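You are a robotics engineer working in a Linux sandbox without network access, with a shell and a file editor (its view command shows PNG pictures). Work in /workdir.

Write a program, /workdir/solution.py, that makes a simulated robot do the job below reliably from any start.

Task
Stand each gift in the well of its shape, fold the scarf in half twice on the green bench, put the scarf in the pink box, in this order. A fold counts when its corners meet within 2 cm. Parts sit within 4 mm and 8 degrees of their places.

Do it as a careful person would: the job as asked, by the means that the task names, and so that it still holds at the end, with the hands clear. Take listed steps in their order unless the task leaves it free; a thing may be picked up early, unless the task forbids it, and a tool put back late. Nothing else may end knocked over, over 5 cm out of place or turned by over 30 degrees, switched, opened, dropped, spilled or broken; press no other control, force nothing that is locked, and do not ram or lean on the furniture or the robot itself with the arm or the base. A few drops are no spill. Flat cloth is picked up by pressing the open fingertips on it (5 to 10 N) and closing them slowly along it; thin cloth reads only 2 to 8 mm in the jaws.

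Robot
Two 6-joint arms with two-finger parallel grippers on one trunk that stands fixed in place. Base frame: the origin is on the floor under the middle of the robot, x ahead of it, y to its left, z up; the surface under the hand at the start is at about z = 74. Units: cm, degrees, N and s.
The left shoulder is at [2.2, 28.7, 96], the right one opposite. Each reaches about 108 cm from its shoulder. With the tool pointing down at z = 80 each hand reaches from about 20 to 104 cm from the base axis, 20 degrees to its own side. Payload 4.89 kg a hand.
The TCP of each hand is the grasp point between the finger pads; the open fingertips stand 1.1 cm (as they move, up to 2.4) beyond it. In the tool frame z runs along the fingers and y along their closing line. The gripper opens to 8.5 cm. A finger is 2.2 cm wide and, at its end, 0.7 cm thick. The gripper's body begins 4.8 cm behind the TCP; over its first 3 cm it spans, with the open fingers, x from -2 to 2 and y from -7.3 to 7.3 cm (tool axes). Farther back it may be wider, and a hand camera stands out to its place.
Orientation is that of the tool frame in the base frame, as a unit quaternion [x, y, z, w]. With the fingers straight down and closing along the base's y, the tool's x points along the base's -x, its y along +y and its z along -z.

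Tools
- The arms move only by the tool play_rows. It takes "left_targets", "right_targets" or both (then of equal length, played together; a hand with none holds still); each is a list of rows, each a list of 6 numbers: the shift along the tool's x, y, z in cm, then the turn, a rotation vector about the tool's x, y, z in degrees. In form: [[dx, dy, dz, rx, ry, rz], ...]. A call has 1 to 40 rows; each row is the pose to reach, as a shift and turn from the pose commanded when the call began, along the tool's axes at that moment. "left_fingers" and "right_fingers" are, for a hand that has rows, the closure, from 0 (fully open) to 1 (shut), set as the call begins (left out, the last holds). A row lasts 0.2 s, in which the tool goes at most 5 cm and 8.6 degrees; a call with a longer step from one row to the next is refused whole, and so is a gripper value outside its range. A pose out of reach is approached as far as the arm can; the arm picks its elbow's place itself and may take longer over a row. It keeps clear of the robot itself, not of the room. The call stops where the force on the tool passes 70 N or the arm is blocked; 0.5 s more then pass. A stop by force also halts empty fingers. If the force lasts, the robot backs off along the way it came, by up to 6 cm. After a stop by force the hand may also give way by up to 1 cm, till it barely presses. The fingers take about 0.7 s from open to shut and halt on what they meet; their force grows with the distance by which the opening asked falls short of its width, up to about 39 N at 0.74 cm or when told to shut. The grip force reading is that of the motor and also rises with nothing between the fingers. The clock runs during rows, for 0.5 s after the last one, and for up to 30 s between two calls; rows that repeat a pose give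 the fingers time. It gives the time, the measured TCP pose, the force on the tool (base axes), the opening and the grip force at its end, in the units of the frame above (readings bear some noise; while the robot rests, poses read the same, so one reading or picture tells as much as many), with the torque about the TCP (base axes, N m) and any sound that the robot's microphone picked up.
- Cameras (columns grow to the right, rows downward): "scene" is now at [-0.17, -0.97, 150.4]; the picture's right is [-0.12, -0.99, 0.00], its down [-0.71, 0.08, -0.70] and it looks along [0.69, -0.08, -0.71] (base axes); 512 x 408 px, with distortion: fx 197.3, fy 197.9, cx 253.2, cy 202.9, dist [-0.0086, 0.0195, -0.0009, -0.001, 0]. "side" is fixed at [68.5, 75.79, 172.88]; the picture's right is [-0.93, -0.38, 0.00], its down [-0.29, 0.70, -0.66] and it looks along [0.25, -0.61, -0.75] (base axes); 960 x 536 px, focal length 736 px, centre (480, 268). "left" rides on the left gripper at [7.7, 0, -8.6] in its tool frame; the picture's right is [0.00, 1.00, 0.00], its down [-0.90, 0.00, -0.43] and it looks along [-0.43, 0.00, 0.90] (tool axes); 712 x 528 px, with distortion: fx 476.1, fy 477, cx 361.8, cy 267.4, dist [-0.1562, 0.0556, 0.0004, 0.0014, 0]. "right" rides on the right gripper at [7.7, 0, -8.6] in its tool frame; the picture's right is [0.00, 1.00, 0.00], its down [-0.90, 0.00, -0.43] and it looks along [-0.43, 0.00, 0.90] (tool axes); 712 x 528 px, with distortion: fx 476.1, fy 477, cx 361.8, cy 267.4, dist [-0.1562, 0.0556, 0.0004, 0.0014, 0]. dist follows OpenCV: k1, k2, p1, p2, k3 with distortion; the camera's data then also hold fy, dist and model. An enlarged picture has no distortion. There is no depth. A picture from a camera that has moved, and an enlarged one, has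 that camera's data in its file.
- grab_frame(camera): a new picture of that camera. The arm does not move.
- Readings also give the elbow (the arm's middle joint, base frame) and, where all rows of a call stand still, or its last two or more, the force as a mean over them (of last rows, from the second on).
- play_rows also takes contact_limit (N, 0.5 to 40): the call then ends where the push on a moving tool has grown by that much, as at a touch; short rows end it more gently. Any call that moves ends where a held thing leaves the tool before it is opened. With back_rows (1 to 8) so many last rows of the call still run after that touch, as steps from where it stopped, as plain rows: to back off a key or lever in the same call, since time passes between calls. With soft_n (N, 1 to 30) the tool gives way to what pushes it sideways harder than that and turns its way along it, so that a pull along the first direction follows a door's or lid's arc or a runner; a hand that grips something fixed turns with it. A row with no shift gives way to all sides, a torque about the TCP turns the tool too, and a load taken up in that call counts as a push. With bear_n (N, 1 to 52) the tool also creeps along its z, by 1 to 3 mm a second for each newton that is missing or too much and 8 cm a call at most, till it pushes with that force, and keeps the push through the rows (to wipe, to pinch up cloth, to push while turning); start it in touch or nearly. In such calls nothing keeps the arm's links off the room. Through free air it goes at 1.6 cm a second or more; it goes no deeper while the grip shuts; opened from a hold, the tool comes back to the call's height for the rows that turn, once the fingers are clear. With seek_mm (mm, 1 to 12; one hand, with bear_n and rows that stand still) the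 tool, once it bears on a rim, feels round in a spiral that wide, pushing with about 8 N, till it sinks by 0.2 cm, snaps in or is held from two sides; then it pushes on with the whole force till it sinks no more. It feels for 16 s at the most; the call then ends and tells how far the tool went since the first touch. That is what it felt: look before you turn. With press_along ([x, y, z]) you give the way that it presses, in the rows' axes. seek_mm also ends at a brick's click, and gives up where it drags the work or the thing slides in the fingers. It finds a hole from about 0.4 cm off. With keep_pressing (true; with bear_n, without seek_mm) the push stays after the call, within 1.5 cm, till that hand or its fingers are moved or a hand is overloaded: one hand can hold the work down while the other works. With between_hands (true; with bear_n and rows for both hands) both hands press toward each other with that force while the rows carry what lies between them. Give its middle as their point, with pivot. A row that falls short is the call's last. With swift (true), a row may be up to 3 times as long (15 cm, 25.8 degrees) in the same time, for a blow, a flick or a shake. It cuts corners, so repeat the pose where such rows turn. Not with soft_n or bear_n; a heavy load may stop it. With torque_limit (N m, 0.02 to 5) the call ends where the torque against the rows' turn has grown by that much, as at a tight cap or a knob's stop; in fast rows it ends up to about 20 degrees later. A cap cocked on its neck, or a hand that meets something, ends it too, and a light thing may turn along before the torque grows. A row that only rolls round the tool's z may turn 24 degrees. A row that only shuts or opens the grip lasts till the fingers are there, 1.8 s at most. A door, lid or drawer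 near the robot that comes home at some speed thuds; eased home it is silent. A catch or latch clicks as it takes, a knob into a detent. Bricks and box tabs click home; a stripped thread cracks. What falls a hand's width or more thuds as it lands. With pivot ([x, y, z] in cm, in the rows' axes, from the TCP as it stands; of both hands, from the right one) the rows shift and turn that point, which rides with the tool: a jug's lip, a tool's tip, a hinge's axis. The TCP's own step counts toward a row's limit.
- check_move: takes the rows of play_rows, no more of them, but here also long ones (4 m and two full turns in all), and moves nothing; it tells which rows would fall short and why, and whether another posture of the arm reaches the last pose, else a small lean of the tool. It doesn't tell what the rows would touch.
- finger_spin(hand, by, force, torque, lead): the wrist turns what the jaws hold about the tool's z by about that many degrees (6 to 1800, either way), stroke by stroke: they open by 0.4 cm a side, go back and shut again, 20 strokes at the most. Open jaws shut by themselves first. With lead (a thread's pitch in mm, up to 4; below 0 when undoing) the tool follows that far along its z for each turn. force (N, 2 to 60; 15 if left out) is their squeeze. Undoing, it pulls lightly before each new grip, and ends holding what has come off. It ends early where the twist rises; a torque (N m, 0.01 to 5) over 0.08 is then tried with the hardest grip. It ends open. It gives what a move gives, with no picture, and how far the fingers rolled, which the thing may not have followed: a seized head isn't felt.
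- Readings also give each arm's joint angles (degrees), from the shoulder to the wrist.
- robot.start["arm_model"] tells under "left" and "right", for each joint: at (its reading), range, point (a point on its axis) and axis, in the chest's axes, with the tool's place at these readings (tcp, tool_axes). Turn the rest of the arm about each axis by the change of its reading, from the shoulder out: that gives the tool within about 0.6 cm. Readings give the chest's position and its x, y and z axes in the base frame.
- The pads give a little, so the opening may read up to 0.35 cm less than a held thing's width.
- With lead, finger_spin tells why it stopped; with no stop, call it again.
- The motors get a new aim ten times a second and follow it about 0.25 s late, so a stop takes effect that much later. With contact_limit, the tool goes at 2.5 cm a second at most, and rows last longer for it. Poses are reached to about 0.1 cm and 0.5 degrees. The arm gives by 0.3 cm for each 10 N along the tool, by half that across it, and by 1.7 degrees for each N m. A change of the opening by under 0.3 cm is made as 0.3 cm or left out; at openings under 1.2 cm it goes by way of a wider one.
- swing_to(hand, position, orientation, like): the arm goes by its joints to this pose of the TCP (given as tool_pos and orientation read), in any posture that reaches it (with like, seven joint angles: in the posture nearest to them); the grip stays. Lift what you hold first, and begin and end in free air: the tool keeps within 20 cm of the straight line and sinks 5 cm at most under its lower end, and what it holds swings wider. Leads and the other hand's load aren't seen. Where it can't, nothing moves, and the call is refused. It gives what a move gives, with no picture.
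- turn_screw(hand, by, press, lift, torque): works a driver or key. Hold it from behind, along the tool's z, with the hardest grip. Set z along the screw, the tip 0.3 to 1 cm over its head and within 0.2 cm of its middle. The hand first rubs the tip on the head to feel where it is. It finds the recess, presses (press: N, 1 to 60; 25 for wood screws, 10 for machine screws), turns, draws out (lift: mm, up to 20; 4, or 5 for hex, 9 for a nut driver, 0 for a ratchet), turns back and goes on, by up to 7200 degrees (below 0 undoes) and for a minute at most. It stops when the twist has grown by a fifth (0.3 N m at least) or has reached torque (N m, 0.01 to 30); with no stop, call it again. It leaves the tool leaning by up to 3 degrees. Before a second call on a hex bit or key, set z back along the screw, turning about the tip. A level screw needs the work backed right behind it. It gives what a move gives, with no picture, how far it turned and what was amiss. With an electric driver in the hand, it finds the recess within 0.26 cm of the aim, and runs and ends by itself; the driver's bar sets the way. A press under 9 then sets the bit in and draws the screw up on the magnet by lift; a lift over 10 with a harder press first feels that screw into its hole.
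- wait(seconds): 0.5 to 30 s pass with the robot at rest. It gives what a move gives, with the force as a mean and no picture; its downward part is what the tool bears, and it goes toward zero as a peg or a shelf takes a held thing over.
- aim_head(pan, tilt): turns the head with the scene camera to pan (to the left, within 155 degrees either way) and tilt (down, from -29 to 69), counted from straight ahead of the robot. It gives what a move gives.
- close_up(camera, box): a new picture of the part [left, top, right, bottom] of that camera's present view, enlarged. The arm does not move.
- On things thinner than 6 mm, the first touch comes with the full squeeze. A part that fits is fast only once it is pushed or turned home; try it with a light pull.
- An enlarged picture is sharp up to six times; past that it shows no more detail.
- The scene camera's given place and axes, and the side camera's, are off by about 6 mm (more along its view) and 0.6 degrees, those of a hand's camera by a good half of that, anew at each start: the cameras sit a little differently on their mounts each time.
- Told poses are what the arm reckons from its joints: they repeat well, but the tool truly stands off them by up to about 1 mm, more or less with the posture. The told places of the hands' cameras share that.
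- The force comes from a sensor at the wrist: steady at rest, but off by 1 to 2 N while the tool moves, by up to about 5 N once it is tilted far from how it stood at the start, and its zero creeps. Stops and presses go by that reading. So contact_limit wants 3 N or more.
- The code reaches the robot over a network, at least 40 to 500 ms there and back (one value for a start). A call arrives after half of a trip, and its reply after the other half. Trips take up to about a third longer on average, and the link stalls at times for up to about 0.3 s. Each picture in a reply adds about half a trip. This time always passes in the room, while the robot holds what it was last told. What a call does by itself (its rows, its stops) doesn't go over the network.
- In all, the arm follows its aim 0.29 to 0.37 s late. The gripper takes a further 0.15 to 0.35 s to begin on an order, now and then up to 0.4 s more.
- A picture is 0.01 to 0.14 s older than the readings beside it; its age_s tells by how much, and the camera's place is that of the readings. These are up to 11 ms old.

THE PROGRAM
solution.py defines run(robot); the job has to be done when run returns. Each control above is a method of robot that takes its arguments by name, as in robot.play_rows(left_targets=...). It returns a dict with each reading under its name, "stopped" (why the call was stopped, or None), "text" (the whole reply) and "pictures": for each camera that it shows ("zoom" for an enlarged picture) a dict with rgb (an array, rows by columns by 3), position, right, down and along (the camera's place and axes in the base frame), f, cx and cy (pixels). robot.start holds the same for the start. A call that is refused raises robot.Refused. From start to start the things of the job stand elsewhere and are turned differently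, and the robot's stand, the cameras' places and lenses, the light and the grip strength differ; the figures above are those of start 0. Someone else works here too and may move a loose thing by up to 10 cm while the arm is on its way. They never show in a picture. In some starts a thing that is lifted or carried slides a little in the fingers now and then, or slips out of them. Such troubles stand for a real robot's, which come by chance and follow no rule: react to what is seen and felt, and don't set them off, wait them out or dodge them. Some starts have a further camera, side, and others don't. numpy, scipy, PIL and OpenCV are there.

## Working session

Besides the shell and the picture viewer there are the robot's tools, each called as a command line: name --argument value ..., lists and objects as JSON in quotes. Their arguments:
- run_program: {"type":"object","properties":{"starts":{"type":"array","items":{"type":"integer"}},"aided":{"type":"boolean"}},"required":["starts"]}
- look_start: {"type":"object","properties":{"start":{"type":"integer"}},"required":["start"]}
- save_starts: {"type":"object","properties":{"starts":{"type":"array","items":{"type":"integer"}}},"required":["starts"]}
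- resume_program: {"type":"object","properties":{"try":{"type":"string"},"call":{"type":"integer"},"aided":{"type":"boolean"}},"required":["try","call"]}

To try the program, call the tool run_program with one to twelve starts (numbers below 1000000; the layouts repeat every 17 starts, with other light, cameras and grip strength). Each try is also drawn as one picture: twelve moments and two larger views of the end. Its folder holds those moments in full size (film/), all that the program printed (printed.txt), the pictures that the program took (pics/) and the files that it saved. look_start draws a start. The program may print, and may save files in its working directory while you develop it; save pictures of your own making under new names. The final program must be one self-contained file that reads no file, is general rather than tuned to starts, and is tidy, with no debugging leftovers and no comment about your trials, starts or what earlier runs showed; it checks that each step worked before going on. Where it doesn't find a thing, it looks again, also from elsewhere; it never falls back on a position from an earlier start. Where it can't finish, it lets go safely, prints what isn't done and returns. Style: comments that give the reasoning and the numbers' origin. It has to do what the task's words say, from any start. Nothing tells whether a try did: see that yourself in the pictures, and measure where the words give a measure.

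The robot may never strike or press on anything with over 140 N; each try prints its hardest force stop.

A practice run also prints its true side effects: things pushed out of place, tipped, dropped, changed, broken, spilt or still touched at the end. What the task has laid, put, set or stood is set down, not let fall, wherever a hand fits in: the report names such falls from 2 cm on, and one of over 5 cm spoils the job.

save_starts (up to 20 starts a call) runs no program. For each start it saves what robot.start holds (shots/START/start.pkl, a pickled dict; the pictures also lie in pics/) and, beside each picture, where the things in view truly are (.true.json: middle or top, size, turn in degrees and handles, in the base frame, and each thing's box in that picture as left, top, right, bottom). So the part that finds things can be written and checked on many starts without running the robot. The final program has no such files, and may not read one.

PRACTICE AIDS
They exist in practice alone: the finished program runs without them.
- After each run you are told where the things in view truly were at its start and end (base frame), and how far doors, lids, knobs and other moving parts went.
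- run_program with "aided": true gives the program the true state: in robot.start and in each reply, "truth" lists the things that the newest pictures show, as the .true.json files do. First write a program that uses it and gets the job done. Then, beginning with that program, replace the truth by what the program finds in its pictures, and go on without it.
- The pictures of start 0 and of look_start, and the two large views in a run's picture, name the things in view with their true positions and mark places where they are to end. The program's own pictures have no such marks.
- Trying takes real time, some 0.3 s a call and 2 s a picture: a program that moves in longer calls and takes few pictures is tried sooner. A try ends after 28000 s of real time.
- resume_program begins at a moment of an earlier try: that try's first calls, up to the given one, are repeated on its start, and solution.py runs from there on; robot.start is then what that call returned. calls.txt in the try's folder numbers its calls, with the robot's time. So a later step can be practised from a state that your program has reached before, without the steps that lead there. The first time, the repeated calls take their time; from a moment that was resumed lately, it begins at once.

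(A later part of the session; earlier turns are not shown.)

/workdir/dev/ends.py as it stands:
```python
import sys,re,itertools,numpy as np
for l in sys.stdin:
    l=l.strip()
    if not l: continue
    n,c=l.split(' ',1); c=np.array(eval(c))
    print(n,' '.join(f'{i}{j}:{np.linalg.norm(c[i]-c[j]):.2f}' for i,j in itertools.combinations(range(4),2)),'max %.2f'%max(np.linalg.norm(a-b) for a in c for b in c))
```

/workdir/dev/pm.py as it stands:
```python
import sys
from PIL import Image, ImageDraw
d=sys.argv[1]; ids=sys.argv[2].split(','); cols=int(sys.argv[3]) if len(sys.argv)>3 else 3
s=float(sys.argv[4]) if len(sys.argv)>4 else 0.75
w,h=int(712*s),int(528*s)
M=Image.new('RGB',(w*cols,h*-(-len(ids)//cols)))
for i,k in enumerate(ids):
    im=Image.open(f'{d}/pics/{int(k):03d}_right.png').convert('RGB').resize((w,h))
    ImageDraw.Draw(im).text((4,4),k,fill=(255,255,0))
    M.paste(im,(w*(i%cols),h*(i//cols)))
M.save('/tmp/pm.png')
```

```bash
cd /workdir && python3 dev/ends.py <<'E'
5001 [[97.5, -35.9, 74.7], [96.6, -36.2, 75.5], [96.5, -36.7, 75.6], [97.1, -36.5, 74.4]]
5002 [[92.1, -31.6, 74.5], [91.7, -31.2, 74.5], [91.4, -31.8, 74.6], [92.0, -32.2, 74.4]]
5003 [[91.4, -21.4, 74.5], [91.6, -21.2, 74.5], [91.0, -22.0, 74.6], [91.3, -21.9, 74.4]]
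5004 [[97.0, -26.3, 74.5], [96.8, -26.4, 74.5], [96.7, -27.2, 74.5], [96.5, -26.9, 74.4]]
5006 [[92.1, -41.8, 74.4], [91.8, -41.2, 74.5], [91.3, -42.2, 74.8], [92.0, -42.2, 74.4]]
5007 [[92.0, -32.0, 74.4], [91.9, -31.6, 74.5], [91.7, -32.0, 74.6], [91.8, -32.4, 74.4]]
5008 [[92.0, -26.2, 74.5], [90.7, -26.3, 74.5], [90.5, -26.8, 75.5], [91.4, -26.9, 74.4]]
5009 [[92.2, -21.2, 74.4], [91.8, -21.1, 74.5], [91.8, -21.7, 74.6], [92.1, -22.0, 74.4]]
5010 [[91.9, -21.6, 74.4], [91.9, -21.2, 74.5], [91.3, -22.1, 74.5], [91.8, -22.0, 74.4]]
5011 [[92.4, -36.1, 74.5], [91.4, -36.3, 74.5], [91.5, -36.7, 74.6], [91.8, -36.9, 74.4]]
5012 [[91.1, -36.8, 74.5], [91.7, -36.6, 74.5], [91.3, -37.3, 74.5], [90.9, -37.4, 74.4]]
E
uniq -c runs/088_start5005/printed.txt | head -30; ls runs/088_start5005/pics | wc -l; cat src/e_place.py
```

```text
5001 01:1.24 02:1.57 03:0.78 12:0.52 13:1.24 23:1.36 max 1.57
5002 01:0.57 02:0.73 03:0.62 12:0.68 13:1.05 23:0.75 max 1.05
5003 01:0.28 02:0.73 03:0.52 12:1.00 13:0.77 23:0.37 max 1.00
5004 01:0.22 02:0.95 03:0.79 12:0.81 13:0.59 23:0.37 max 0.95
5006 01:0.68 02:0.98 03:0.41 12:1.16 13:1.02 23:0.81 max 1.16
5007 01:0.42 02:0.36 03:0.45 12:0.46 13:0.81 23:0.46 max 0.81
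5008 01:1.30 02:1.90 03:0.93 12:1.14 13:0.93 23:1.42 max 1.90
5009 01:0.42 02:0.67 03:0.81 12:0.61 13:0.95 23:0.47 max 0.95
5010 01:0.41 02:0.79 03:0.41 12:1.08 13:0.81 23:0.52 max 1.08
5011 01:1.02 02:1.09 03:1.00 12:0.42 13:0.73 23:0.41 max 1.09
5012 01:0.63 02:0.54 03:0.64 12:0.81 13:1.14 23:0.42 max 1.14
      1 Trying again, as a move was stopped: stopped in row 15 (right hand): the held thing left the tool; the commanded pose is now the measured one.
      1 Trying again, as a move was stopped: stopped in row 22 (right hand): the held thing left the tool; the commanded pose is now the measured one.
      1 Trying again, as the lipstick case is not where it was seen.
      1 Trying again, as the lipstick case is lost.
      1 Trying again, as the lipstick case is not where it was seen.
      1 Trying again, as the lipstick case is lost.
      1 Trying again, as the lipstick case is not where it was seen.
      1 Trying again, as the lipstick case is lost.
      1 Trying again, as the lipstick case is not where it was seen.
      1 Trying again, as the lipstick case is lost.
      1 Trying again, as the lipstick case is not where it was seen.
      1 Trying again, as the lipstick case is lost.
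      1 Trying again, as the lipstick case is not where it was seen.
      1 Trying again, as the lipstick case is lost.
      1 Trying again, as the lipstick case is not where it was seen.
      1 Trying again, as the lipstick case is lost.
      1 Trying again, as the lipstick case is not where it was seen.
      1 Trying again, as the lipstick case is lost.
      1 Trying again, as the lipstick case is not where it was seen.
      1 Trying again, as the lipstick case is lost.
      1 Trying again, as the lipstick case is not where it was seen.
      1 Trying again, as the lipstick case is lost.
      1 Trying again, as the lipstick case is not where it was seen.
      1 Trying again, as the lipstick case is lost.
      1 Trying again, as the lipstick case is not where it was seen.
      1 Trying again, as the lipstick case is lost.
      1 Trying again, as the lipstick case is not where it was seen.
      1 Trying again, as the lipstick case is lost.
      1 Trying again, as the lipstick case is not where it was seen.
      1 Trying again, as the lipstick case is lost.
1570


# ---------------------------------------------------------------- step 1: the gifts go into their wells

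HAND = "right"
LEVEL_WAYS = np.array([[1.0, 0, 0], [0, 1.0, 0]])
SURE = 0.42         # edge support; from near, a gift gets 0.5 or more and any other gift's shape under 0.4
# Places to look at, in the box's frame: before it and at the wells' end first, then all round it.
LOOKOUTS = [(x, y, 0) for x, y in ((-13, 8), (-8, -30), (-17, -12), (6, -34), (-10, 34), (-10, -55), (18, -20), (14, 30))]
LEANS = (-60, 30)   # beyond these the wrist or the camera would meet the bench


class GiftPlacer:
    def __init__(self, station):
        self.station, self.arms = station, station.arms
        self.loose = {}             # gift: where it stands on the bench
        self.fallen = {}            # gift: how it lies
        self.colours = {}           # gift: how it looks in this light
        self.seated = []

    def well(self, gift):
        return self.station.box * Pose([*WELLS[gift.name][0], WELL_FLOOR])

    def stands(self):
        return {**self.loose, **self.fallen, **{gift: self.well(gift) for gift in self.seated}}

    def obstacles(self, but):
        """Points on the box's rim and on the other gifts."""
        box = self.station.box
        points = [box.apply(along_outline(rectangle(*np.subtract(BOX_SIZE, wall)), BOX_RIM, 0.5)[0]) for wall in (0, 0.5)]
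        return np.vstack(points + [pose.apply(gift.hull) for gift, pose in self.stands().items() if gift is not but])

    # ---- finding

    def sightings(self, view, around):
        """Tries each gift that is still out at each odd spot of the bench in this picture: (score, gift, pose, view)."""
        bench_tint, box = self.station.bench_tint(view), self.station.box

        def by_box(point):
            return (np.abs(box.inv().apply(point)[:2]) < np.array(BOX_SIZE) / 2 + 0.9).all()

        for spot in itertools.filterfalse(by_box, odd_spots(view, plan_grid(around + 2 * UP, (22, 32), 0.25))):
            for gift in GIFTS:
                if gift not in self.seated and gift not in self.fallen:
                    guess = Pose(spot).at_height(box.p[2])
                    pose, support = fit_gift(view, gift, guess, 1.5 * LEVEL_WAYS, UP, gift.period / 2)
                    score = support - 0.5 * max(0, tint_error(view, gift, pose, bench_tint) - 0.1)
                    if score > SURE and not by_box(pose.p):
                        yield score, gift, pose, view

    def search(self):
        """Looks over the bench, from one place after another, till every gift is accounted for."""
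        known, found = dict(self.loose), []
        for place in self.station.box.apply(LOOKOUTS):
            if len(self.stands()) == len(GIFTS):
                return
            with contextlib.suppress(Trouble):          # a place out of reach is left out
                found += self.sightings(self.station.look_at(place + [4, 0, 0], 36, 20), place)
            self.loose = dict(known)
            for _, gift, pose, view in sorted(found, key=lambda sighting: -sighting[0]):
                taken = any(np.linalg.norm(pose.p - other.p) <= 2.5 for other in self.stands().values())
                if gift not in self.loose and not taken:
                    self.loose[gift], self.colours[gift] = pose, colours_of(view, gift, pose)
                    note("  found", gift.name, pose.p, round(_, 2), err(gift, pose))

    def locate(self, gift, near):
        """Finds a gift that has fallen or been moved, however it lies: first near this point, then round about."""
        others = np.array([pose.p for pose in self.stands().values()]).reshape(-1, 3)
        for shift in ((0, 0), (-14, 0), (0, -18), (0, 18), (12, 0)):
            point = np.array([*(near[:2] + shift), self.station.level + 2.5])
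            with contextlib.suppress(Trouble):
                for _ in range(2):      # once more if it is at the edge of the pictures
                    views, looked_at = self.station.look_round(point), point
                    layer = plan_grid(np.array([*point[:2], self.station.level]), (13, 15), 0.4).reshape(-1, 3)
                    grid = np.vstack([layer + z * UP for z in np.arange(1.0, 4.5, 0.4)])
                    grid = grid[cdist(grid[:, :2], others[:, :2]).min(1, initial=np.inf) > 2.0]
                    point, score = best_blob(views, self.colours[gift], grid)
                    if np.linalg.norm(point - looked_at) < 6:
                        break
                pose, support = fit_stray(views, gift, point)
                note("  stray", gift.name, round(float(score), 2), round(support, 2), pose.p, round(pose.tilt), err(gift, pose))
                if min(score, support) > 0.38 and score + support > 0.86:       # the gift itself gets 0.93 or more in all
                    return pose
        raise Trouble(f"the {gift.name} is lost")

    # ---- planning

    def grip_poses(self, gift, stand, width, ways, lean, spare, obstacles):
        """The hand's poses round a gift that stands there, roomiest first: (room, pose)."""
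        tips = stand.p + (gift.grip_height + 1.1 * np.sin(np.radians(lean))) * UP       # a finger is 2.2 cm wide
        poses = [tips_at(tips, fingers_down(wrap(stand.yaw + way - 90, 180), lean), width) for way in ways]
        rated = [(min(hand_clearance(pose, width + spare, obstacles), 0.8), pose) for pose in poses]
        return sorted(rated, key=lambda entry: abs(wrap(entry[1].yaw - 180)) / 1000 - entry[0])

    def grips(self, gift):
        """The ways to take a gift to its well, best first: (merit, width, pose at the bench, pose at the well)."""
        obstacles, options = self.obstacles(gift), []
        for rank, (width, ways) in enumerate(gift.grips):
            for lean in (0, 16):        # leaning, the hand reaches 4 cm farther
                room, pick = self.grip_poses(gift, self.loose[gift], width, ways, lean, 1.4, obstacles)[0]
                for room_there, put in self.grip_poses(gift, self.well(gift), width, ways, lean, 0.8, obstacles)[:3]:
                    options.append((min(room, room_there + 0.3, 0.6) - 0.35 * rank - 0.005 * lean, width, pick, put))
        return sorted(options, key=lambda option: -option[0])

    def best_grip(self, gift):
        for _, width, pick, put in self.grips(gift):
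            if self.arms.reaches(HAND, [put + [2, 0, 6]]) and self.arms.reaches(HAND, [pick + [1, 0, 6]]):
                return width, pick, put
        raise Trouble(f"the {gift.name} or its well is out of reach")

    def route(self, gift, start, goal):
        """The foot's way from start to goal: as low as things allow, so that a gift that slips has not far to fall."""
        box, level = self.station.box, self.station.level
        lid = box.apply(plan_grid(BOX_RIM * UP, np.array(BOX_SIZE) / 2 - 1, 2.0).reshape(-1, 3))
        obstacles = np.vstack([self.obstacles(gift), lid])
        shares = np.linspace(0, 1, max(3, int(np.linalg.norm(goal - start) / 1.2)))[:, None]
        routes = []
        for bulge in (0, 3, -3, 6, -6, 10, -10):
            way = start + shares * (goal - start) + bulge * np.sin(np.pi * shares) * unit(np.cross(goal - start, UP))
            # The gift and the fingers round it take up 3.8 cm to each side; 1.3 cm leaves room for a slide in the jaws.
            over = obstacles[:, 2] + 1.3 - np.maximum(cdist(way[:, :2], obstacles[:, :2]) - 3.8, 0)
            way[:, 2] = np.maximum(over.max(1), level + 1.5)
            if way[:, 0].min() > min(start[0], goal[0]) - 0.5:          # never out toward the bench's edge
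                routes.append((way[:, 2].mean() + way[:, 2].max() + 0.05 * abs(bulge), way))
        return min(routes, key=lambda route: route[0])[1]

    # ---- handling

    def approach(self, gift):
        """Hovers over the gift and makes sure of its place. Returns the grip."""
        for _ in range(3):
            width, pick, _ = self.best_grip(gift)
            self.station.travel(HAND, pick.at_height(self.station.level + 10), width + 1.4)
            view, was = self.station.look(), self.loose.pop(gift)
            pose, support = fit_gift(view, gift, was, 1.5 * LEVEL_WAYS, UP, gift.period / 2)
            note("  hover", gift.name, round(support, 2), pose.p - was.p, err(gift, pose))
            if support < SURE:
                raise Trouble(f"the {gift.name} is not where it was seen")
            self.loose[gift], self.colours[gift] = pose, colours_of(view, gift, pose)
            if np.linalg.norm(pose.p - was.p) < 0.8:
                break
        return self.best_grip(gift)

    def pick_up(self, gift, width, pick):
        """Grips the gift. Returns its pose in the hand, as the camera sees it."""
        self.arms.go({HAND: [pick.at_height(self.arms.pose(HAND).p[2])] * 2}, opening=width + 1.4)
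        stand = self.loose.pop(gift)
        if self.arms.move({HAND: [pick]}, step=1, contact_limit=6):
            raise Trouble(f"the fingers met something on their way round the {gift.name}")
        self.arms.settle(HAND, pick)
        self.arms.set_jaws([HAND], width - 1.2)         # 0.74 cm short of its width gives the full grip
        view = self.station.look()
        hand = self.station.hand_in(view)
        # The jaws centre and square it better than the camera could tell; only its place along them is left to see.
        held = pick.inv() * stand
        pose, _ = fit_gift(view, gift, (hand * held).at_height(stand.p[2]), [0.8 * heading(hand.yaw)], UP, 0)
        held = hand.inv() * pose
        note("  grip", self.arms.opening(HAND), round(_, 2), held.p, err(gift, pose))
        if not -0.4 < self.arms.opening(HAND) - width < 0.25:
            raise Trouble(f"the jaws do not read the width of the {gift.name}")
        return held

    def carry(self, gift, held, put):
        """Takes the gift to over the place where it stands when the hand is at `put`."""
        here = self.arms.pose(HAND)
        way = self.route(gift, (here * held).p, (put * held).p)
        twist = (put.r * here.r.inv()).as_rotvec()
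        poses = []
        for point, share in zip(way, np.linspace(0, 1, len(way))):
            rotation = Rotation.from_rotvec(twist * share) * here.r
            poses.append(Pose(point - rotation.apply(held.p), rotation))
        self.arms.go({HAND: poses[:1] * 3 + poses + poses[-1:] * 2}, step=2)

    def slid(self, gift, held):
        """The gift's pose in the hand now; one that slides does so downward, as its weight pulls it."""
        view = self.station.look()
        hand = self.station.hand_in(view)
        pose, _ = fit_gift(view, gift, hand * held + -0.6 * UP, [0.9 * UP], UP, 0)
        drop = (hand * held).p[2] - pose.p[2]
        note("  slid", round(drop, 2), round(_, 2), err(gift, pose))
        return hand.inv() * pose if drop > 0.2 else held

    def lower_into(self, put):
        """Lowers the gift; if it lands on the rim, 1 cm high, tries again a little to each side. Tells if it went in."""
        ahead, aside = heading(put.yaw), heading(put.yaw + 90)
        for x, y in ((0, 0), (0.13, 0), (-0.13, 0), (0, 0.12), (0, -0.12), (0.28, 0), (-0.28, 0), (0.45, 0), (-0.45, 0)):
            aim = put + (x * ahead + y * aside)
            above = aim + 1.5 * UP
            self.arms.go({HAND: [self.arms.pose(HAND).at_height(above.p[2]), above, above]}, step=1)
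            self.arms.settle(HAND, above)
            stopped = self.arms.move({HAND: [aim + -0.8 * UP]}, step=0.2, contact_limit=4)
            note("  in", x, y, bool(stopped), self.arms.pose(HAND).p - put.p, self.arms.now["right_wrist_force"])
            if "left the tool" in (stopped or ""):
                raise Trouble("a gift slipped out over its well")
            if self.arms.pose(HAND).p[2] < put.p[2] + 0.4:
                return True
        return False

    def let_go(self):
        """Opens the jaws a little and draws them straight up."""
        self.arms.set_jaws([HAND], min(self.arms.opening(HAND) + 0.8, FULL_OPENING))
        here = self.arms.pose(HAND)
        top = here.at_height(max(here.p[2], self.station.level + 10.5))
        self.arms.move({HAND: [here + 1.5 * UP, top, top, top]}, step=2)

    def set_down(self):
        """Lowers whatever the jaws still hold till it rests on something, and lets go."""
        if self.arms.grips_gift(HAND):
            self.arms.move({HAND: [self.arms.pose(HAND).at_height(self.station.level + 1)]}, step=0.4, contact_limit=4)
        self.let_go()

    def shows_in_well(self, view, gift):
        """A quick check from above. On the rim it would stand 1 cm higher, to the slanting camera a shift of 0.5 cm."""
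        well = self.well(gift)
        pose, support = fit_gift(view, gift.in_well(), well, LEVEL_WAYS, UP, 20 if gift.period else 0)
        note("  sits", gift.name, round(support, 2), pose.p - well.p, round(pose.yaw - well.yaw, 1), err(gift, pose))
        return support > SURE and np.linalg.norm(pose.p - well.p) < 0.32

    def sits_in_well(self, views, gift):
        """The check from several sides: a perched gift fits 0.3 cm higher or more, an empty well's rim 0.5 cm lower."""
        shifts, part = cube(0.6, 9), gift.in_well()
        support = np.mean([edge_support(view, *part.edges(self.well(gift), view), shifts, 0.1) for view in views], 0)
        note("  final", gift.name, round(support.max(), 2), shifts[support.argmax()])
        return support.max() > SURE and np.linalg.norm(shifts[support.argmax()] + 0.08 * UP) < 0.33

    def place(self, gift):
        width, pick, put = self.approach(gift)
        note(gift.name, "t", self.arms.now["clock"], width, round(wrap(pick.yaw - 180)), round(wrap(put.yaw - 180)))
        held = self.pick_up(gift, width, pick)
        well, yaw = self.well(gift), (put * held).yaw
        well = Pose(well.p, turn("z", yaw - (wrap(yaw - well.yaw, gift.period) if gift.period else 0)))
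        self.carry(gift, held, well * held.inv())
        held = self.slid(gift, held)
        if not self.lower_into(well * held.inv()):
            self.carry(gift, held, self.arms.pose(HAND) + (self.free_spots(gift)[0] - (self.arms.pose(HAND) * held).p))
            raise Trouble(f"the {gift.name} did not go into its well")
        self.let_go()
        if not self.shows_in_well(self.station.look(), gift):
            raise Trouble(f"the {gift.name} does not sit in its well")
        self.seated.append(gift)

    # ---- when a gift has fallen

    def free_spots(self, gift):
        """Places on the bench 8 cm from the box, before it and at the wells' end; the roomiest first."""
        box = self.station.box
        spots = along_outline(rectangle(*np.add(BOX_SIZE, 16)), 0, 3)[0]
        spots = box.apply(spots[(spots[:, 0] < 0) & (spots[:, 1] < 8)])
        room = cdist(spots[:, :2], self.obstacles(gift)[:, :2]).min(1)
        return spots[np.argsort(np.linalg.norm(spots - box.apply([-20, -26, 0]), axis=1) / 30 - np.minimum(room, 8))]

    def regrips(self, gift, pose):
        """The ways to take a gift that lies so and to turn it toward upright, by leaning the hand one way, then the other.

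        Each is (merit, width, the hand's pose, its lean for setting the gift down).
        """
        axis, middle, obstacles = pose.r.apply(UP), pose.apply(gift.middle), self.obstacles(gift)
        for yaw, lean in itertools.product(range(-90, 91, 15), range(LEANS[0], LEANS[1] + 1, 15)):
            closing, rotation = heading(yaw + 90), fingers_down(yaw, lean)
            width, askew = np.ptp(pose.apply(gift.hull) @ closing), abs(axis @ closing)
            tips = rotation.apply([[x, y * (width / 2 + 1.1), 0] for x in (-1.1, 1.1) for y in (-1, 1)])
            depths = [middle + depth * rotation.apply(UP) for depth in (0.9, 0.6, 0.3, 0.0, -0.3)]
            depths = [point for point in depths if ((point + tips)[:, 2] > self.station.ground(point + tips) + 0.2).all()]
            if 0.35 < askew < 0.94 or not depths:       # the jaws square it only from within 20 degrees
                continue
            pick = tips_at(depths[0], rotation, width)
            merit = (4 * min(hand_clearance(pick, width + 1.4, obstacles), 0.4) - abs(lean) / 300
                     - min(abs(width - size) for size, _ in gift.grips) * (askew < 0.5) - 0.05 * width)
            if askew > 0.5:             # held by its ends it can only be taken to where there is more room
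                yield merit - 1.3, width, pick, lean
                continue
            tilt = np.degrees(np.arctan2(-axis @ heading(yaw), axis[2]))
            for rest, loss in ((0, 0), (90, 1), (-90, 1)):
                needed = lean + wrap(rest - tilt)
                if abs(needed - np.clip(needed, *LEANS)) < 8:       # it rights itself from so much
                    yield merit - loss - askew - abs(needed) / 300, width, pick, np.clip(needed, *LEANS)

    def plan_turn(self, gift, pose):
        """The best regrip that the arm can reach, with the hand's pose for setting the gift down on a free spot."""
        obstacles, spots, high = self.obstacles(gift), self.free_spots(gift), self.station.level + 12.5
        for _, width, pick, lean in sorted(self.regrips(gift, pose), key=lambda regrip: -regrip[0])[:40]:
            if not self.arms.reaches(HAND, [pick.at_height(high), pick]):
                continue
            held, puts = pick.inv() * pose, []
            for (rank, spot), yaw in itertools.product(enumerate(spots[:8]), range(-90, 91, 45)):
                turned = Pose(r=fingers_down(yaw, lean)) * held
                under = [*turned.apply(gift.middle)[:2], turned.apply(gift.hull)[:, 2].min()]
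                put = Pose(spot - under, fingers_down(yaw, lean))
                if hand_clearance(put, width + 0.8, obstacles) > 0.8:
                    # One that is left lying had best point its top at the robot: so it cannot roll to the bench's edge.
                    puts.append((turned.r.apply(UP)[0] + abs(yaw) / 500 + rank / 20, put))
            for _, put in sorted(puts, key=lambda entry: entry[0])[:10]:
                if self.arms.reaches(HAND, [pick.at_height(high), put.at_height(high), put]):
                    note("  turn", round(width, 1), round(wrap(pick.yaw - 180)), round(180 - pick.tilt), "->", put.p, round(wrap(put.yaw - 180)), round(lean))
                    return width, pick, put, high
        raise Trouble(f"the fallen {gift.name} cannot be reached")

    def turn_up(self, gift, pose):
        """Takes the gift to a free spot of the bench, turning it on the way. Returns that spot."""
        width, pick, put, high = self.plan_turn(gift, pose)
        self.station.travel(HAND, pick.at_height(high), min(width + 1.4, FULL_OPENING))
        self.arms.go({HAND: [pick + 4 * UP] * 2}, step=2)
        self.arms.move({HAND: [pick] * 2}, step=0.5, contact_limit=5)
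        if self.arms.pose(HAND).p[2] > pick.p[2] + 0.8:
            raise Trouble(f"the fingers met something on their way round the {gift.name}")
        self.arms.set_jaws([HAND], 0.6)
        note("  regrip", self.arms.opening(HAND), self.arms.pose(HAND).p - pick.p)
        if not self.arms.grips_gift(HAND):
            raise Trouble(f"the jaws missed the {gift.name}")
        self.arms.go({HAND: [pick.at_height(high)] * 3 + [put.at_height(high)] * 2 + [put + 1.5 * UP] * 2}, step=2.5)
        self.arms.move({HAND: [put + -1.0 * UP]}, step=0.3, contact_limit=4)
        self.let_go()
        return put.p

    def recover(self, gift, near):
        """Finds the gift again and stands it on the bench; one that is upside down takes two turns."""
        for _ in range(6):
            self.fallen.pop(gift, None)
            pose = self.locate(gift, near)
            foot, level = pose.apply(gift.middle) - gift.middle, self.station.level
            on_bench = self.station.ground(pose.apply(gift.hull)).max() == level
            at_well = np.linalg.norm(foot - self.well(gift).p) < 0.7
            if at_well and self.sits_in_well(self.station.look_round(foot + UP), gift):
                self.seated.append(gift)
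                return
            if pose.tilt < 12 and on_bench and foot[2] < level + 1:
                self.loose[gift] = Pose(foot, turn("z", pose.yaw)).at_height(level)
                return
            self.fallen[gift], near = pose, foot
            if on_bench and self.loose:         # there is more room for turning it once the others are gone
                return
            try:
                near = self.turn_up(gift, pose)
            except Trouble as trouble:
                note("TROUBLE", trouble)
                report(trouble)
                near = self.arms.pose(HAND).p if self.arms.asked[HAND] < 1 else near
                self.set_down()
        raise Trouble(f"the {gift.name} could not be stood up again")

    # ---- the whole step

    def place_all(self):
        for _ in range(len(GIFTS) + 8):
            self.search()
            if self.loose:
                # The list's order puts the tall ones last; one that is hemmed in waits till its neighbours are gone.
                gift = max(filter(self.loose.get, GIFTS), key=lambda gift: min(self.grips(gift)[0][0], 0.4))
                try:
                    self.place(gift)
                    continue
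                except Trouble as trouble:
                    note("TROUBLE", trouble)
                    report(trouble)
                    near = self.loose.pop(gift, self.arms.pose(HAND)).p
                    self.set_down()
                    self.station.follow_box()
            elif self.fallen:
                gift, pose = self.fallen.popitem()
                near = pose.p
            else:
                return
            try:
                self.recover(gift, near)
            except Trouble as trouble:          # a later round may yet find it, or have room for it
                note("TROUBLE", trouble)
                report(trouble)

    def run(self):
        self.place_all()
        views = self.station.fit_box(self.station.box)
        for gift in [gift for gift in self.seated if not self.sits_in_well(views, gift)]:
            self.seated.remove(gift)
            self.fallen[gift] = self.well(gift)
        self.place_all()
        note("END", self.arms.now["clock"])
        if len(self.seated) < len(GIFTS):
            raise Trouble("not in its well: " + ", ".join(gift.name for gift in GIFTS if gift not in self.seated))
```

View /workdir/runs/088_start5005/film.png

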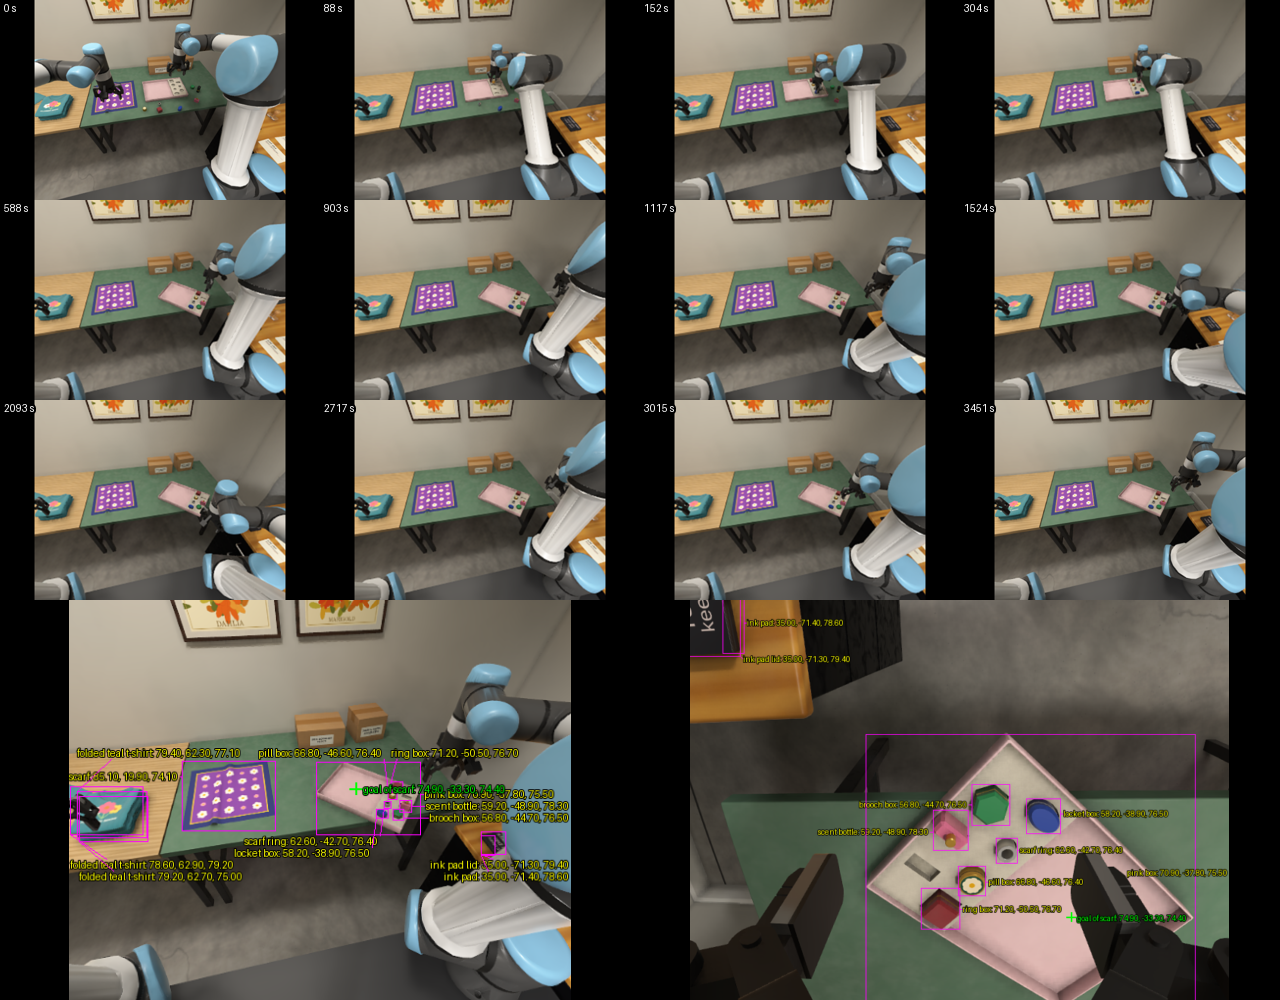

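```bash
cd /workdir && awk '$2>=255 && $2<=480' runs/088_start5005/calls.txt | grep -v check_move | awk '{printf "%s:%s:%s ",$1,$2,substr($4,1,4)}'; echo; ls runs/088_start5005/pics | grep right.png | head -90 | cut -d_ -f1 | tr '\n' ' '; ls runs/088_start5005/film; cat runs/088_start5005/pics/005_right.json
```

```text
194:258.9:play 195:259.0:grab 196:260.7:play 197:261.7:play 198:262.7:play 199:263.8:play 200:265.0:play 201:266.2:play 202:267.8:play 203:268.9:play 204:269.9:play 205:271.0:play 206:272.3:play 207:273.3:play 208:274.4:play 209:275.4:play 210:276.5:play 211:277.7:play 212:278.8:play 213:279.8:play 214:280.9:play 215:282.1:play 216:283.4:play 217:284.4:play 218:285.4:play 219:286.5:play 220:287.6:play 221:288.9:play 222:289.9:play 223:291.0:play 224:292.0:play 225:293.2:play 226:294.4:play 227:295.5:play 228:296.5:play 229:297.6:play 230:298.8:play 231:300.0:play 232:301.1:play 233:302.1:play 234:303.1:play 235:304.3:play 236:305.5:play 237:306.6:play 238:307.6:play 239:308.6:play 240:309.8:play 241:314.5:play 242:315.7:play 243:317.2:play 245:318.3:play 246:321.9:play 247:322.0:grab 249:325.2:play 250:325.3:grab 252:328.4:play 253:328.5:grab 255:331.6:play 256:331.7:grab 258:336.6:play 259:336.6:grab 261:339.8:play 262:339.9:grab 264:343.0:play 265:343.1:grab 267:349.0:play 268:349.0:grab 270:352.2:play 271:352.2:grab 273:355.4:play 274:355.4:grab 277:362.9:play 278:364.1:play 279:366.5:play 280:372.2:play 281:377.2:play 282:378.2:play 283:379.5:play 284:381.3:play 286:382.4:play 287:385.4:play 288:385.5:grab 290:388.6:play 291:388.7:grab 293:391.8:play 294:391.9:grab 297:398.4:play 298:398.4:grab 299:399.8:play 300:401.2:play 302:402.3:play 303:405.4:play 304:405.5:grab 306:407.8:play 307:407.8:grab 309:411.1:play 310:411.2:grab 312:414.3:play 313:414.4:grab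 315:417.5:play 316:417.6:grab 318:422.4:play 319:422.5:grab 321:425.6:play 322:425.7:grab 324:428.8:play 325:428.9:grab 328:436.4:play 329:437.8:play 330:440.4:play 331:441.7:play 332:447.5:play 333:449.9:play 334:451.2:play 335:453.0:play 337:454.1:play 338:457.6:play 339:457.6:grab 341:460.8:play 342:460.8:grab 344:464.0:play 345:464.1:grab 347:469.9:play 348:470.0:grab 350:473.1:play 351:473.2:grab 353:476.3:play 354:476.4:grab 
000 005 008 015 017 020 023 027 032 042 045 054 060 068 071 080 086 096 099 1000 1003 1006 1009 1012 1015 1018 1021 1024 1027 1030 1034 1037 1040 1043 1046 1049 1052 1055 1058 1061 1064 1067 1070 1073 1076 1080 1086 108 1090 1093 1096 1099 1102 1105 1108 1111 1126 1129 1132 1135 1138 1141 1144 1147 114 1150 1153 1157 1160 1163 1166 1169 1172 1175 1178 1181 1184 1187 1190 1193 1196 1200 1206 1209 120 1212 1215 1219 1222 1225 00_0s.png
01_88s.png
02_152s.png
03_304s.png
04_588s.png
05_903s.png
06_1117s.png
07_1524s.png
08_2093s.png
09_2717s.png
10_3015s.png
11_3451s.png
{"position": [68.54, -22.91, 120.0], "right": [0.0024, 1.0, 0.0043], "down": [0.912, -0.0039, 0.4101], "along": [0.4101, 0.003, -0.912], "f": 476.1, "cx": 361.8, "cy": 267.4, "fy": 477.0, "dist": [-0.1562, 0.0556, 0.0004, 0.0014, 0], "model": "radial", "age_s": 0.132}
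```

```bash
cd /workdir && ls runs/088_start5005/pics | grep right.png | cut -d_ -f1 | sort -n | head -75 | tr '\n' ' '; echo; awk '$2>=150 && $2<=260' runs/088_start5005/calls.txt | grep -v check_move | awk '{printf "%s:%s:%s ",$1,$2,substr($4,1,4)}'; cat src/c2_stray.py; cat src/c_gifts.py
```

```text
000 005 008 015 017 020 023 027 032 042 045 054 060 068 071 080 086 096 099 108 114 120 123 138 143 153 161 164 168 171 174 178 181 186 195 198 206 212 221 224 280 283 286 289 292 296 299 302 305 308 324 327 330 334 341 344 347 350 353 357 360 363 378 381 384 387 391 394 406 409 412 415 419 422 425 
109:150.5:play 110:151.7:play 111:152.8:play 112:153.8:play 113:154.9:play 114:157.4:play 115:158.7:play 116:160.5:play 117:160.6:grab 120:161.8:play 121:165.0:play 122:165.1:grab 125:166.4:play 126:169.6:play 127:170.6:play 128:171.6:play 129:172.7:play 130:174.1:play 131:174.2:grab 132:177.7:play 133:178.9:play 134:180.4:play 136:181.5:play 137:184.3:play 138:184.4:grab 140:187.6:play 141:187.7:grab 143:190.8:play 144:190.9:grab 146:194.0:play 147:194.1:grab 149:198.9:play 150:199.1:grab 152:202.2:play 153:202.2:grab 155:205.4:play 156:205.5:grab 159:213.4:play 160:213.4:grab 163:214.7:play 164:218.0:play 165:219.1:play 166:220.1:play 167:221.2:play 168:222.4:play 169:222.4:grab 170:229.8:play 171:229.8:grab 172:231.3:play 173:232.3:play 174:233.4:play 175:234.4:play 176:236.9:play 177:238.2:play 178:240.0:play 179:240.1:grab 182:241.3:play 183:243.8:play 184:243.8:grab 187:245.2:play 188:248.4:play 189:249.4:play 190:250.5:play 191:251.5:play 192:252.8:play 193:252.8:grab 194:258.9:play 195:259.0:grab 

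# ---------------------------------------------------------------- a gift that has fallen and may lie any way

def colours_of(view, gift, pose):
    """Some 300 colours from inside the gift's outline."""
    outline = view.project(pose.apply(gift.hull))
    inside = np.zeros(view.tones.shape[:2], np.uint8)
    cv2.fillConvexPoly(inside, cv2.convexHull(np.int32(0.85 * outline + 0.15 * outline.mean(0))), 1)
    colours = brightness_and_tint(view.tones)[inside > 0]
    return colours[::max(1, len(colours) // 300)]


def likeness(view, colours):
    """For each pixel, from 0 to 1: how much nearer its colour is to these than to what is common in the picture."""
    looks = brightness_and_tint(view.tones)[::3, ::3]
    flat = looks.reshape(-1, 3)
    own, common = cKDTree(colours).query(flat, [15])[0], cKDTree(flat[::17]).query(flat, [50])[0]
    return cv2.resize((common / (common + own + 1e-6)).reshape(looks.shape[:2]).astype(np.float32), tuple(view.size))


def best_blob(views, colours, grid):
    """The point of a grid in space that looks most like the middle of a thing with these colours, and how much."""
    score = 0
    for view in views:
        pixels = view.project(grid)
        likely = sample(cv2.GaussianBlur(likeness(view, colours), (0, 0), 15), pixels)      # 15 pixels are 0.8 cm
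        score = score + likely * (view.shows(pixels) & (pixels[..., 1] < FINGER_ROW + 60)) / len(views)
    return grid[score.argmax()], score.max()


def cube(half, count):
    return np.array(list(itertools.product(np.linspace(-half, half, count), repeat=3)))


def mark_contrast(views, gift, pose):
    """How much the gift's seam, band or cap stands out from what is over and under it."""
    z, half = gift.mark
    points, along = along_outline(gift.circle[:, :2] if z > gift.rings[3, 0, 2] else gift.rings[1, :, :2], z, 0.2)
    normals, points, up = pose.r.apply(np.cross(along, UP)), pose.apply(points), pose.r.apply(UP)
    total = 0.0
    for view in views:
        facing = points[(normals * unit(view.origin - points)).sum(1) > 0.3]
        if len(facing):
            heights = np.add.outer(np.linspace(-0.25, 0.25, 11), [-half, 0, half])         # the pose is that uncertain
            under, on, over = np.moveaxis(sample(view.tones, view.project(facing + heights[..., None, None] * up)), 1, 0)
            total += np.sqrt(np.maximum(((on - under) * (on - over)).sum(-1), 0)).sum(1).max()
    return total


def fit_stray(views, gift, middle):
    """Fits all six freedoms of the gift to the edges in several pictures. Returns the pose and its support."""
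    def rated(point, rotation, shifts, slack):
        pose = Pose(point, rotation) * Pose(-gift.middle)
        support = np.mean([edge_support(view, *gift.edges(pose, view), shifts, slack) for view in views], 0)
        return support.max(), point + shifts[support.argmax()], rotation

    def refined(fit, angle):
        for turns in np.eye(3):
            rotations = (Rotation.from_rotvec(share * angle * turns, degrees=True) * fit[2] for share in (0, -1, 1))
            fit = max((rated(fit[1], r, cube(angle / 45, 3), angle / 50) for r in rotations), key=lambda fit: fit[0])
        return fit

    # Either way up it has nearly the same outline, so its axis is tried over half a sphere, in steps of 20 degrees.
    fits = [rated(middle, Rotation.from_euler("ZYZ", [way, tilt, roll], degrees=True), cube(0.9, 5), 0.3)
            for tilt in (0, 20, 40, 60, 80) for way in np.linspace(0, 360, 1 + tilt // 5, endpoint=False)
            for roll in range(0, max(gift.period, 1), 22)]
    for keep, angle in ((16, 14), (10, 10), (6, 7), (4, 5), (3, 3), (2, 2)):
        fits = [refined(fit, angle) for fit in sorted(fits, key=lambda fit: -fit[0])[:keep]]
    support, point, rotation = max(fits, key=lambda fit: fit[0])
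    poses = [Pose(point, rotation * turn("x", flip)) * Pose(-gift.middle) for flip in (0, 180)]
    if not gift.mark:
        return min(poses, key=lambda pose: pose.tilt), support
    note("  marks", [round(float(mark_contrast(views, gift, pose)), 1) for pose in poses])
    return max(poses, key=lambda pose: mark_contrast(views, gift, pose)), support


# ---------------------------------------------------------------- the gifts

class Gift:
    """A prism with bevelled ends. Its frame is in the middle of its foot, turned as it stands in its well."""

    def __init__(self, name, colour, outline, size, body, bevel, period, grips, mark, grip_height=1.2, circle=None):
        self.name, self.tint, self.period = name, np.array(colour), period
        self.grips, self.mark, self.grip_height = grips, mark, grip_height
        levels = [(0.1, 0.0), (0.0, 0.15), (0.0, body - bevel), (bevel, body)]
        self.rings = np.array([[[x, y, z] for x, y in outline(*np.subtract(size, 2 * inset))] for inset, z in levels])
        self.circle = np.c_[oval(circle[0], circle[0]), [circle[1]] * 16] if circle else np.zeros((0, 3))
        self.hull = np.vstack([along_outline(outline(*size), z, 0.4)[0] for z in (0.0, body / 2, body)] + [self.circle])
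        self.middle = np.array([0.0, 0.0, body / 2])

    def in_well(self):
        """The part of it that shows over the insert."""
        part = copy.copy(self)
        part.rings = np.maximum(self.rings, [-np.inf, -np.inf, INSERT_TOP - WELL_FLOOR])
        return part

    def edges(self, pose, view):
        """Points on the edges that this view shows, and the edges' directions."""
        corners = pose.apply(self.rings.reshape(-1, 3))
        contour = corners[cv2.convexHull(view.project(corners).astype(np.float32), returnPoints=False)[:, 0]]
        shoulder, up = pose.apply(self.rings[2]), pose.r.apply(UP)
        lines = [np.stack([loop, np.roll(loop, -1, 0)], 1) for loop in (contour, shoulder, pose.apply(self.circle))]
        facing = (np.cross(lines[1][:, 1] - shoulder, up) * (view.origin - shoulder)).sum(1) > 0
        lines = np.vstack([lines[0], lines[1][facing], lines[2][:len(lines[2]) * int(up @ (view.origin - pose.p) > 0)]])
        steps = lines[:, 1] - lines[:, 0]
        ends = np.cumsum(np.linalg.norm(np.cross(steps, unit(view.origin - pose.p)), axis=1))
        place = np.interp((np.arange(70) + 0.5) / 70 * ends[-1], np.r_[0, ends], np.arange(len(ends) + 1))
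        line = place.astype(int)
        return lines[line, 0] + steps[line] * (place - line)[:, None], unit(steps[line])


WHITE = np.array([0.17, 0.14])     # tints are taken against the bench's
FINGER_ROW = 340                    # from this row down, the fingers stand in a hand's picture
ANY_WAY = range(0, 180, 15)
# Tints and sizes were measured in pictures from several sides, the widths also with the jaws.
# period: the turn after which it looks the same; grips: (width, directions in which the jaws may close);
# mark: height and width of the seam, band or cap that tells its top from its foot; circle: a cap or bore on top.
GIFTS = [
    Gift("ring box", (1.1, 0.2), lambda x, y: rectangle(x, y, 0.3), (3.6, 3.6), body=3.0, bevel=0.25,
         period=90, grips=[(3.6, (0, 90))], mark=(2.0, 0.25)),
    Gift("pill box", (0.25, -0.1), oval, (3.2, 3.2), body=2.4, bevel=0.15,
         period=0, grips=[(3.2, ANY_WAY)], mark=(1.6, 0.25)),
    Gift("scarf ring", (0.15, 0.1), oval, (2.2, 2.2), body=2.4, bevel=0.05,
         period=0, grips=[(2.2, ANY_WAY)], mark=None, circle=(1.36, 2.4)),
    Gift("locket box", (-0.15, 0.9), oval, (2.8, 4.2), body=2.6, bevel=0.35,
         period=180, grips=[(2.8, (0,)), (4.2, (90,))], mark=(1.75, 0.25)),
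    Gift("brooch box", (-0.65, -0.3), lambda x, y: oval(x, y, 6), (4.0, 4.0), body=2.7, bevel=0.3,
         period=60, grips=[(3.46, (0, 60, 120))], mark=(1.8, 0.25)),
    Gift("scent bottle", (0.8, 0.3), lambda x, y: rectangle(x, y, 0.3), (1.8, 3.8), body=3.25, bevel=0.25,
         period=180, grips=[(1.8, (0,)), (3.8, (90,))], mark=(3.8, 0.9), circle=(1.1, 4.3)),
    Gift("lipstick case", (0.1, 0.05), lambda x, y: rectangle(x, y, 0.15), (2.1, 2.1), body=6.4, bevel=0.1,
         period=90, grips=[(2.1, (0, 90))], mark=(2.6, 0.75), grip_height=3.3),
]


def edge_support(view, points, along, shifts, slack):
    """For each shift of these edges: how much of them lies on steps in tone that run their way, from 0 to 1."""
    normals = edge_normals(view, points, along)[1]
    normals *= max(1.3, slack * view.focal[0] / np.linalg.norm(points[0] - view.origin))
    pixels = view.project(points + shifts[:, None])
    across, lengthwise = (np.linalg.norm(sample(view.tones, pixels + way) - sample(view.tones, pixels - way), axis=-1)
                          for way in (normals, normals[:, ::-1] * [1, -1]))
    support = np.maximum(across - lengthwise, 0) / (across + lengthwise + 0.1)      # 0.1 is well over the grain
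    return (support * view.shows(pixels)).mean(1)


def fit_gift(view, gift, pose, ways, axis, swing):
    """Searches from coarse to fine for the pose in which the gift's edges lie best on the picture's.

    It is shifted by up to each of `ways` and turned by up to `swing` about `axis`. Returns the pose and its support.
    """
    ways, turn_step = np.array(ways, float), 10.0
    count = max(2, round(np.linalg.norm(ways, axis=1).max() / 0.15))
    for _ in range(3):
        shifts = np.array(list(itertools.product(np.linspace(-1, 1, 2 * count + 1), repeat=len(ways)))) @ ways
        slack = 0.6 * np.linalg.norm(ways, axis=1).max() / count        # a good half of the grid's pitch
        middle, best = pose.apply(gift.middle), (-1.0, None)
        for angle in np.arange(-round(swing / turn_step), round(swing / turn_step) + 1) * turn_step:
            turned = Pose(middle, Rotation.from_rotvec(angle * np.array(axis), degrees=True) * pose.r) * Pose(-gift.middle)
            support = edge_support(view, *gift.edges(turned, view), shifts, slack)
            if support.max() > best[0]:
                best = (support.max(), turned + shifts[support.argmax()])
        pose, ways, count = best[1], ways / count, 3
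        swing, turn_step = min(swing, turn_step * 0.67), turn_step / 3
    return pose, best[0]


def tint(tones):
    return tones[..., [0, 2]] - tones[..., [1]]


def tint_error(view, gift, pose, bench_tint):
    """How far the gift's tint is from its own, which glare may wash out by two thirds toward that of white."""
    outline = view.project(pose.apply(gift.hull))
    inside = outline.mean(0) + np.multiply.outer([0.5, 0.8], outline - outline.mean(0))
    seen = np.median(tint(sample(view.tones, inside)).reshape(-1, 2), 0) - bench_tint
    return min(np.linalg.norm(seen - WHITE - share * (gift.tint - WHITE)) for share in np.linspace(0.33, 1, 9))


def odd_spots(view, grid):
    """The places of a plan grid, 0.25 cm fine, where something of a gift's size stands out from its surroundings."""
    pixels = view.project(grid)
    looks = sample(brightness_and_tint(view.tones), pixels)
    looks = np.clip((looks - np.median(looks, (0, 1))) * 50 + 128, 0, 255).astype(np.uint8)
    odd = np.linalg.norm(looks.astype(np.float32) - cv2.medianBlur(looks, 45), axis=-1) / 50
    odd = cv2.GaussianBlur(np.minimum(odd, 0.5), (0, 0), 3.5)
    peaks = (odd == cv2.dilate(odd, np.ones((15, 15)))) & (odd > 0.15)
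    return grid[peaks & view.shows(pixels, 15) & (pixels[..., 1] < FINGER_ROW)]


def hand_clearance(pose, opening, points):
    """The least distance from the gripper and its camera to these points."""
    local = pose.inv().apply(points)
    behind = tip_length(opening) - local[:, 2]          # its outline, by the given sizes, from the fingertips back
    half_x = np.interp(behind, [0, 3.5, 5, 7.2, 9, 14], [1.1, 1.2, 1.5, 2.0, 3.8, 5.0])
    half_y = opening / 2 + np.interp(behind, [0, 1.3, 3.7, 5.5, 9], [0.8, 1.0, 2.2, 3.2, 3.4])
    gaps = np.c_[np.abs(local[:, 0]) - half_x, np.abs(local[:, 1]) - half_y, -behind]
    camera = np.linalg.norm(local - CAMERA, axis=1) - 2.3
    return np.minimum(np.linalg.norm(np.maximum(gaps, 0), axis=1), camera).min()
```

```bash
cd /workdir && python3 dev/pm.py runs/088_start5005 153,161,164,174,181,186,195,198,206,212,221,224 4 0.62
```

```text
(no output)
```

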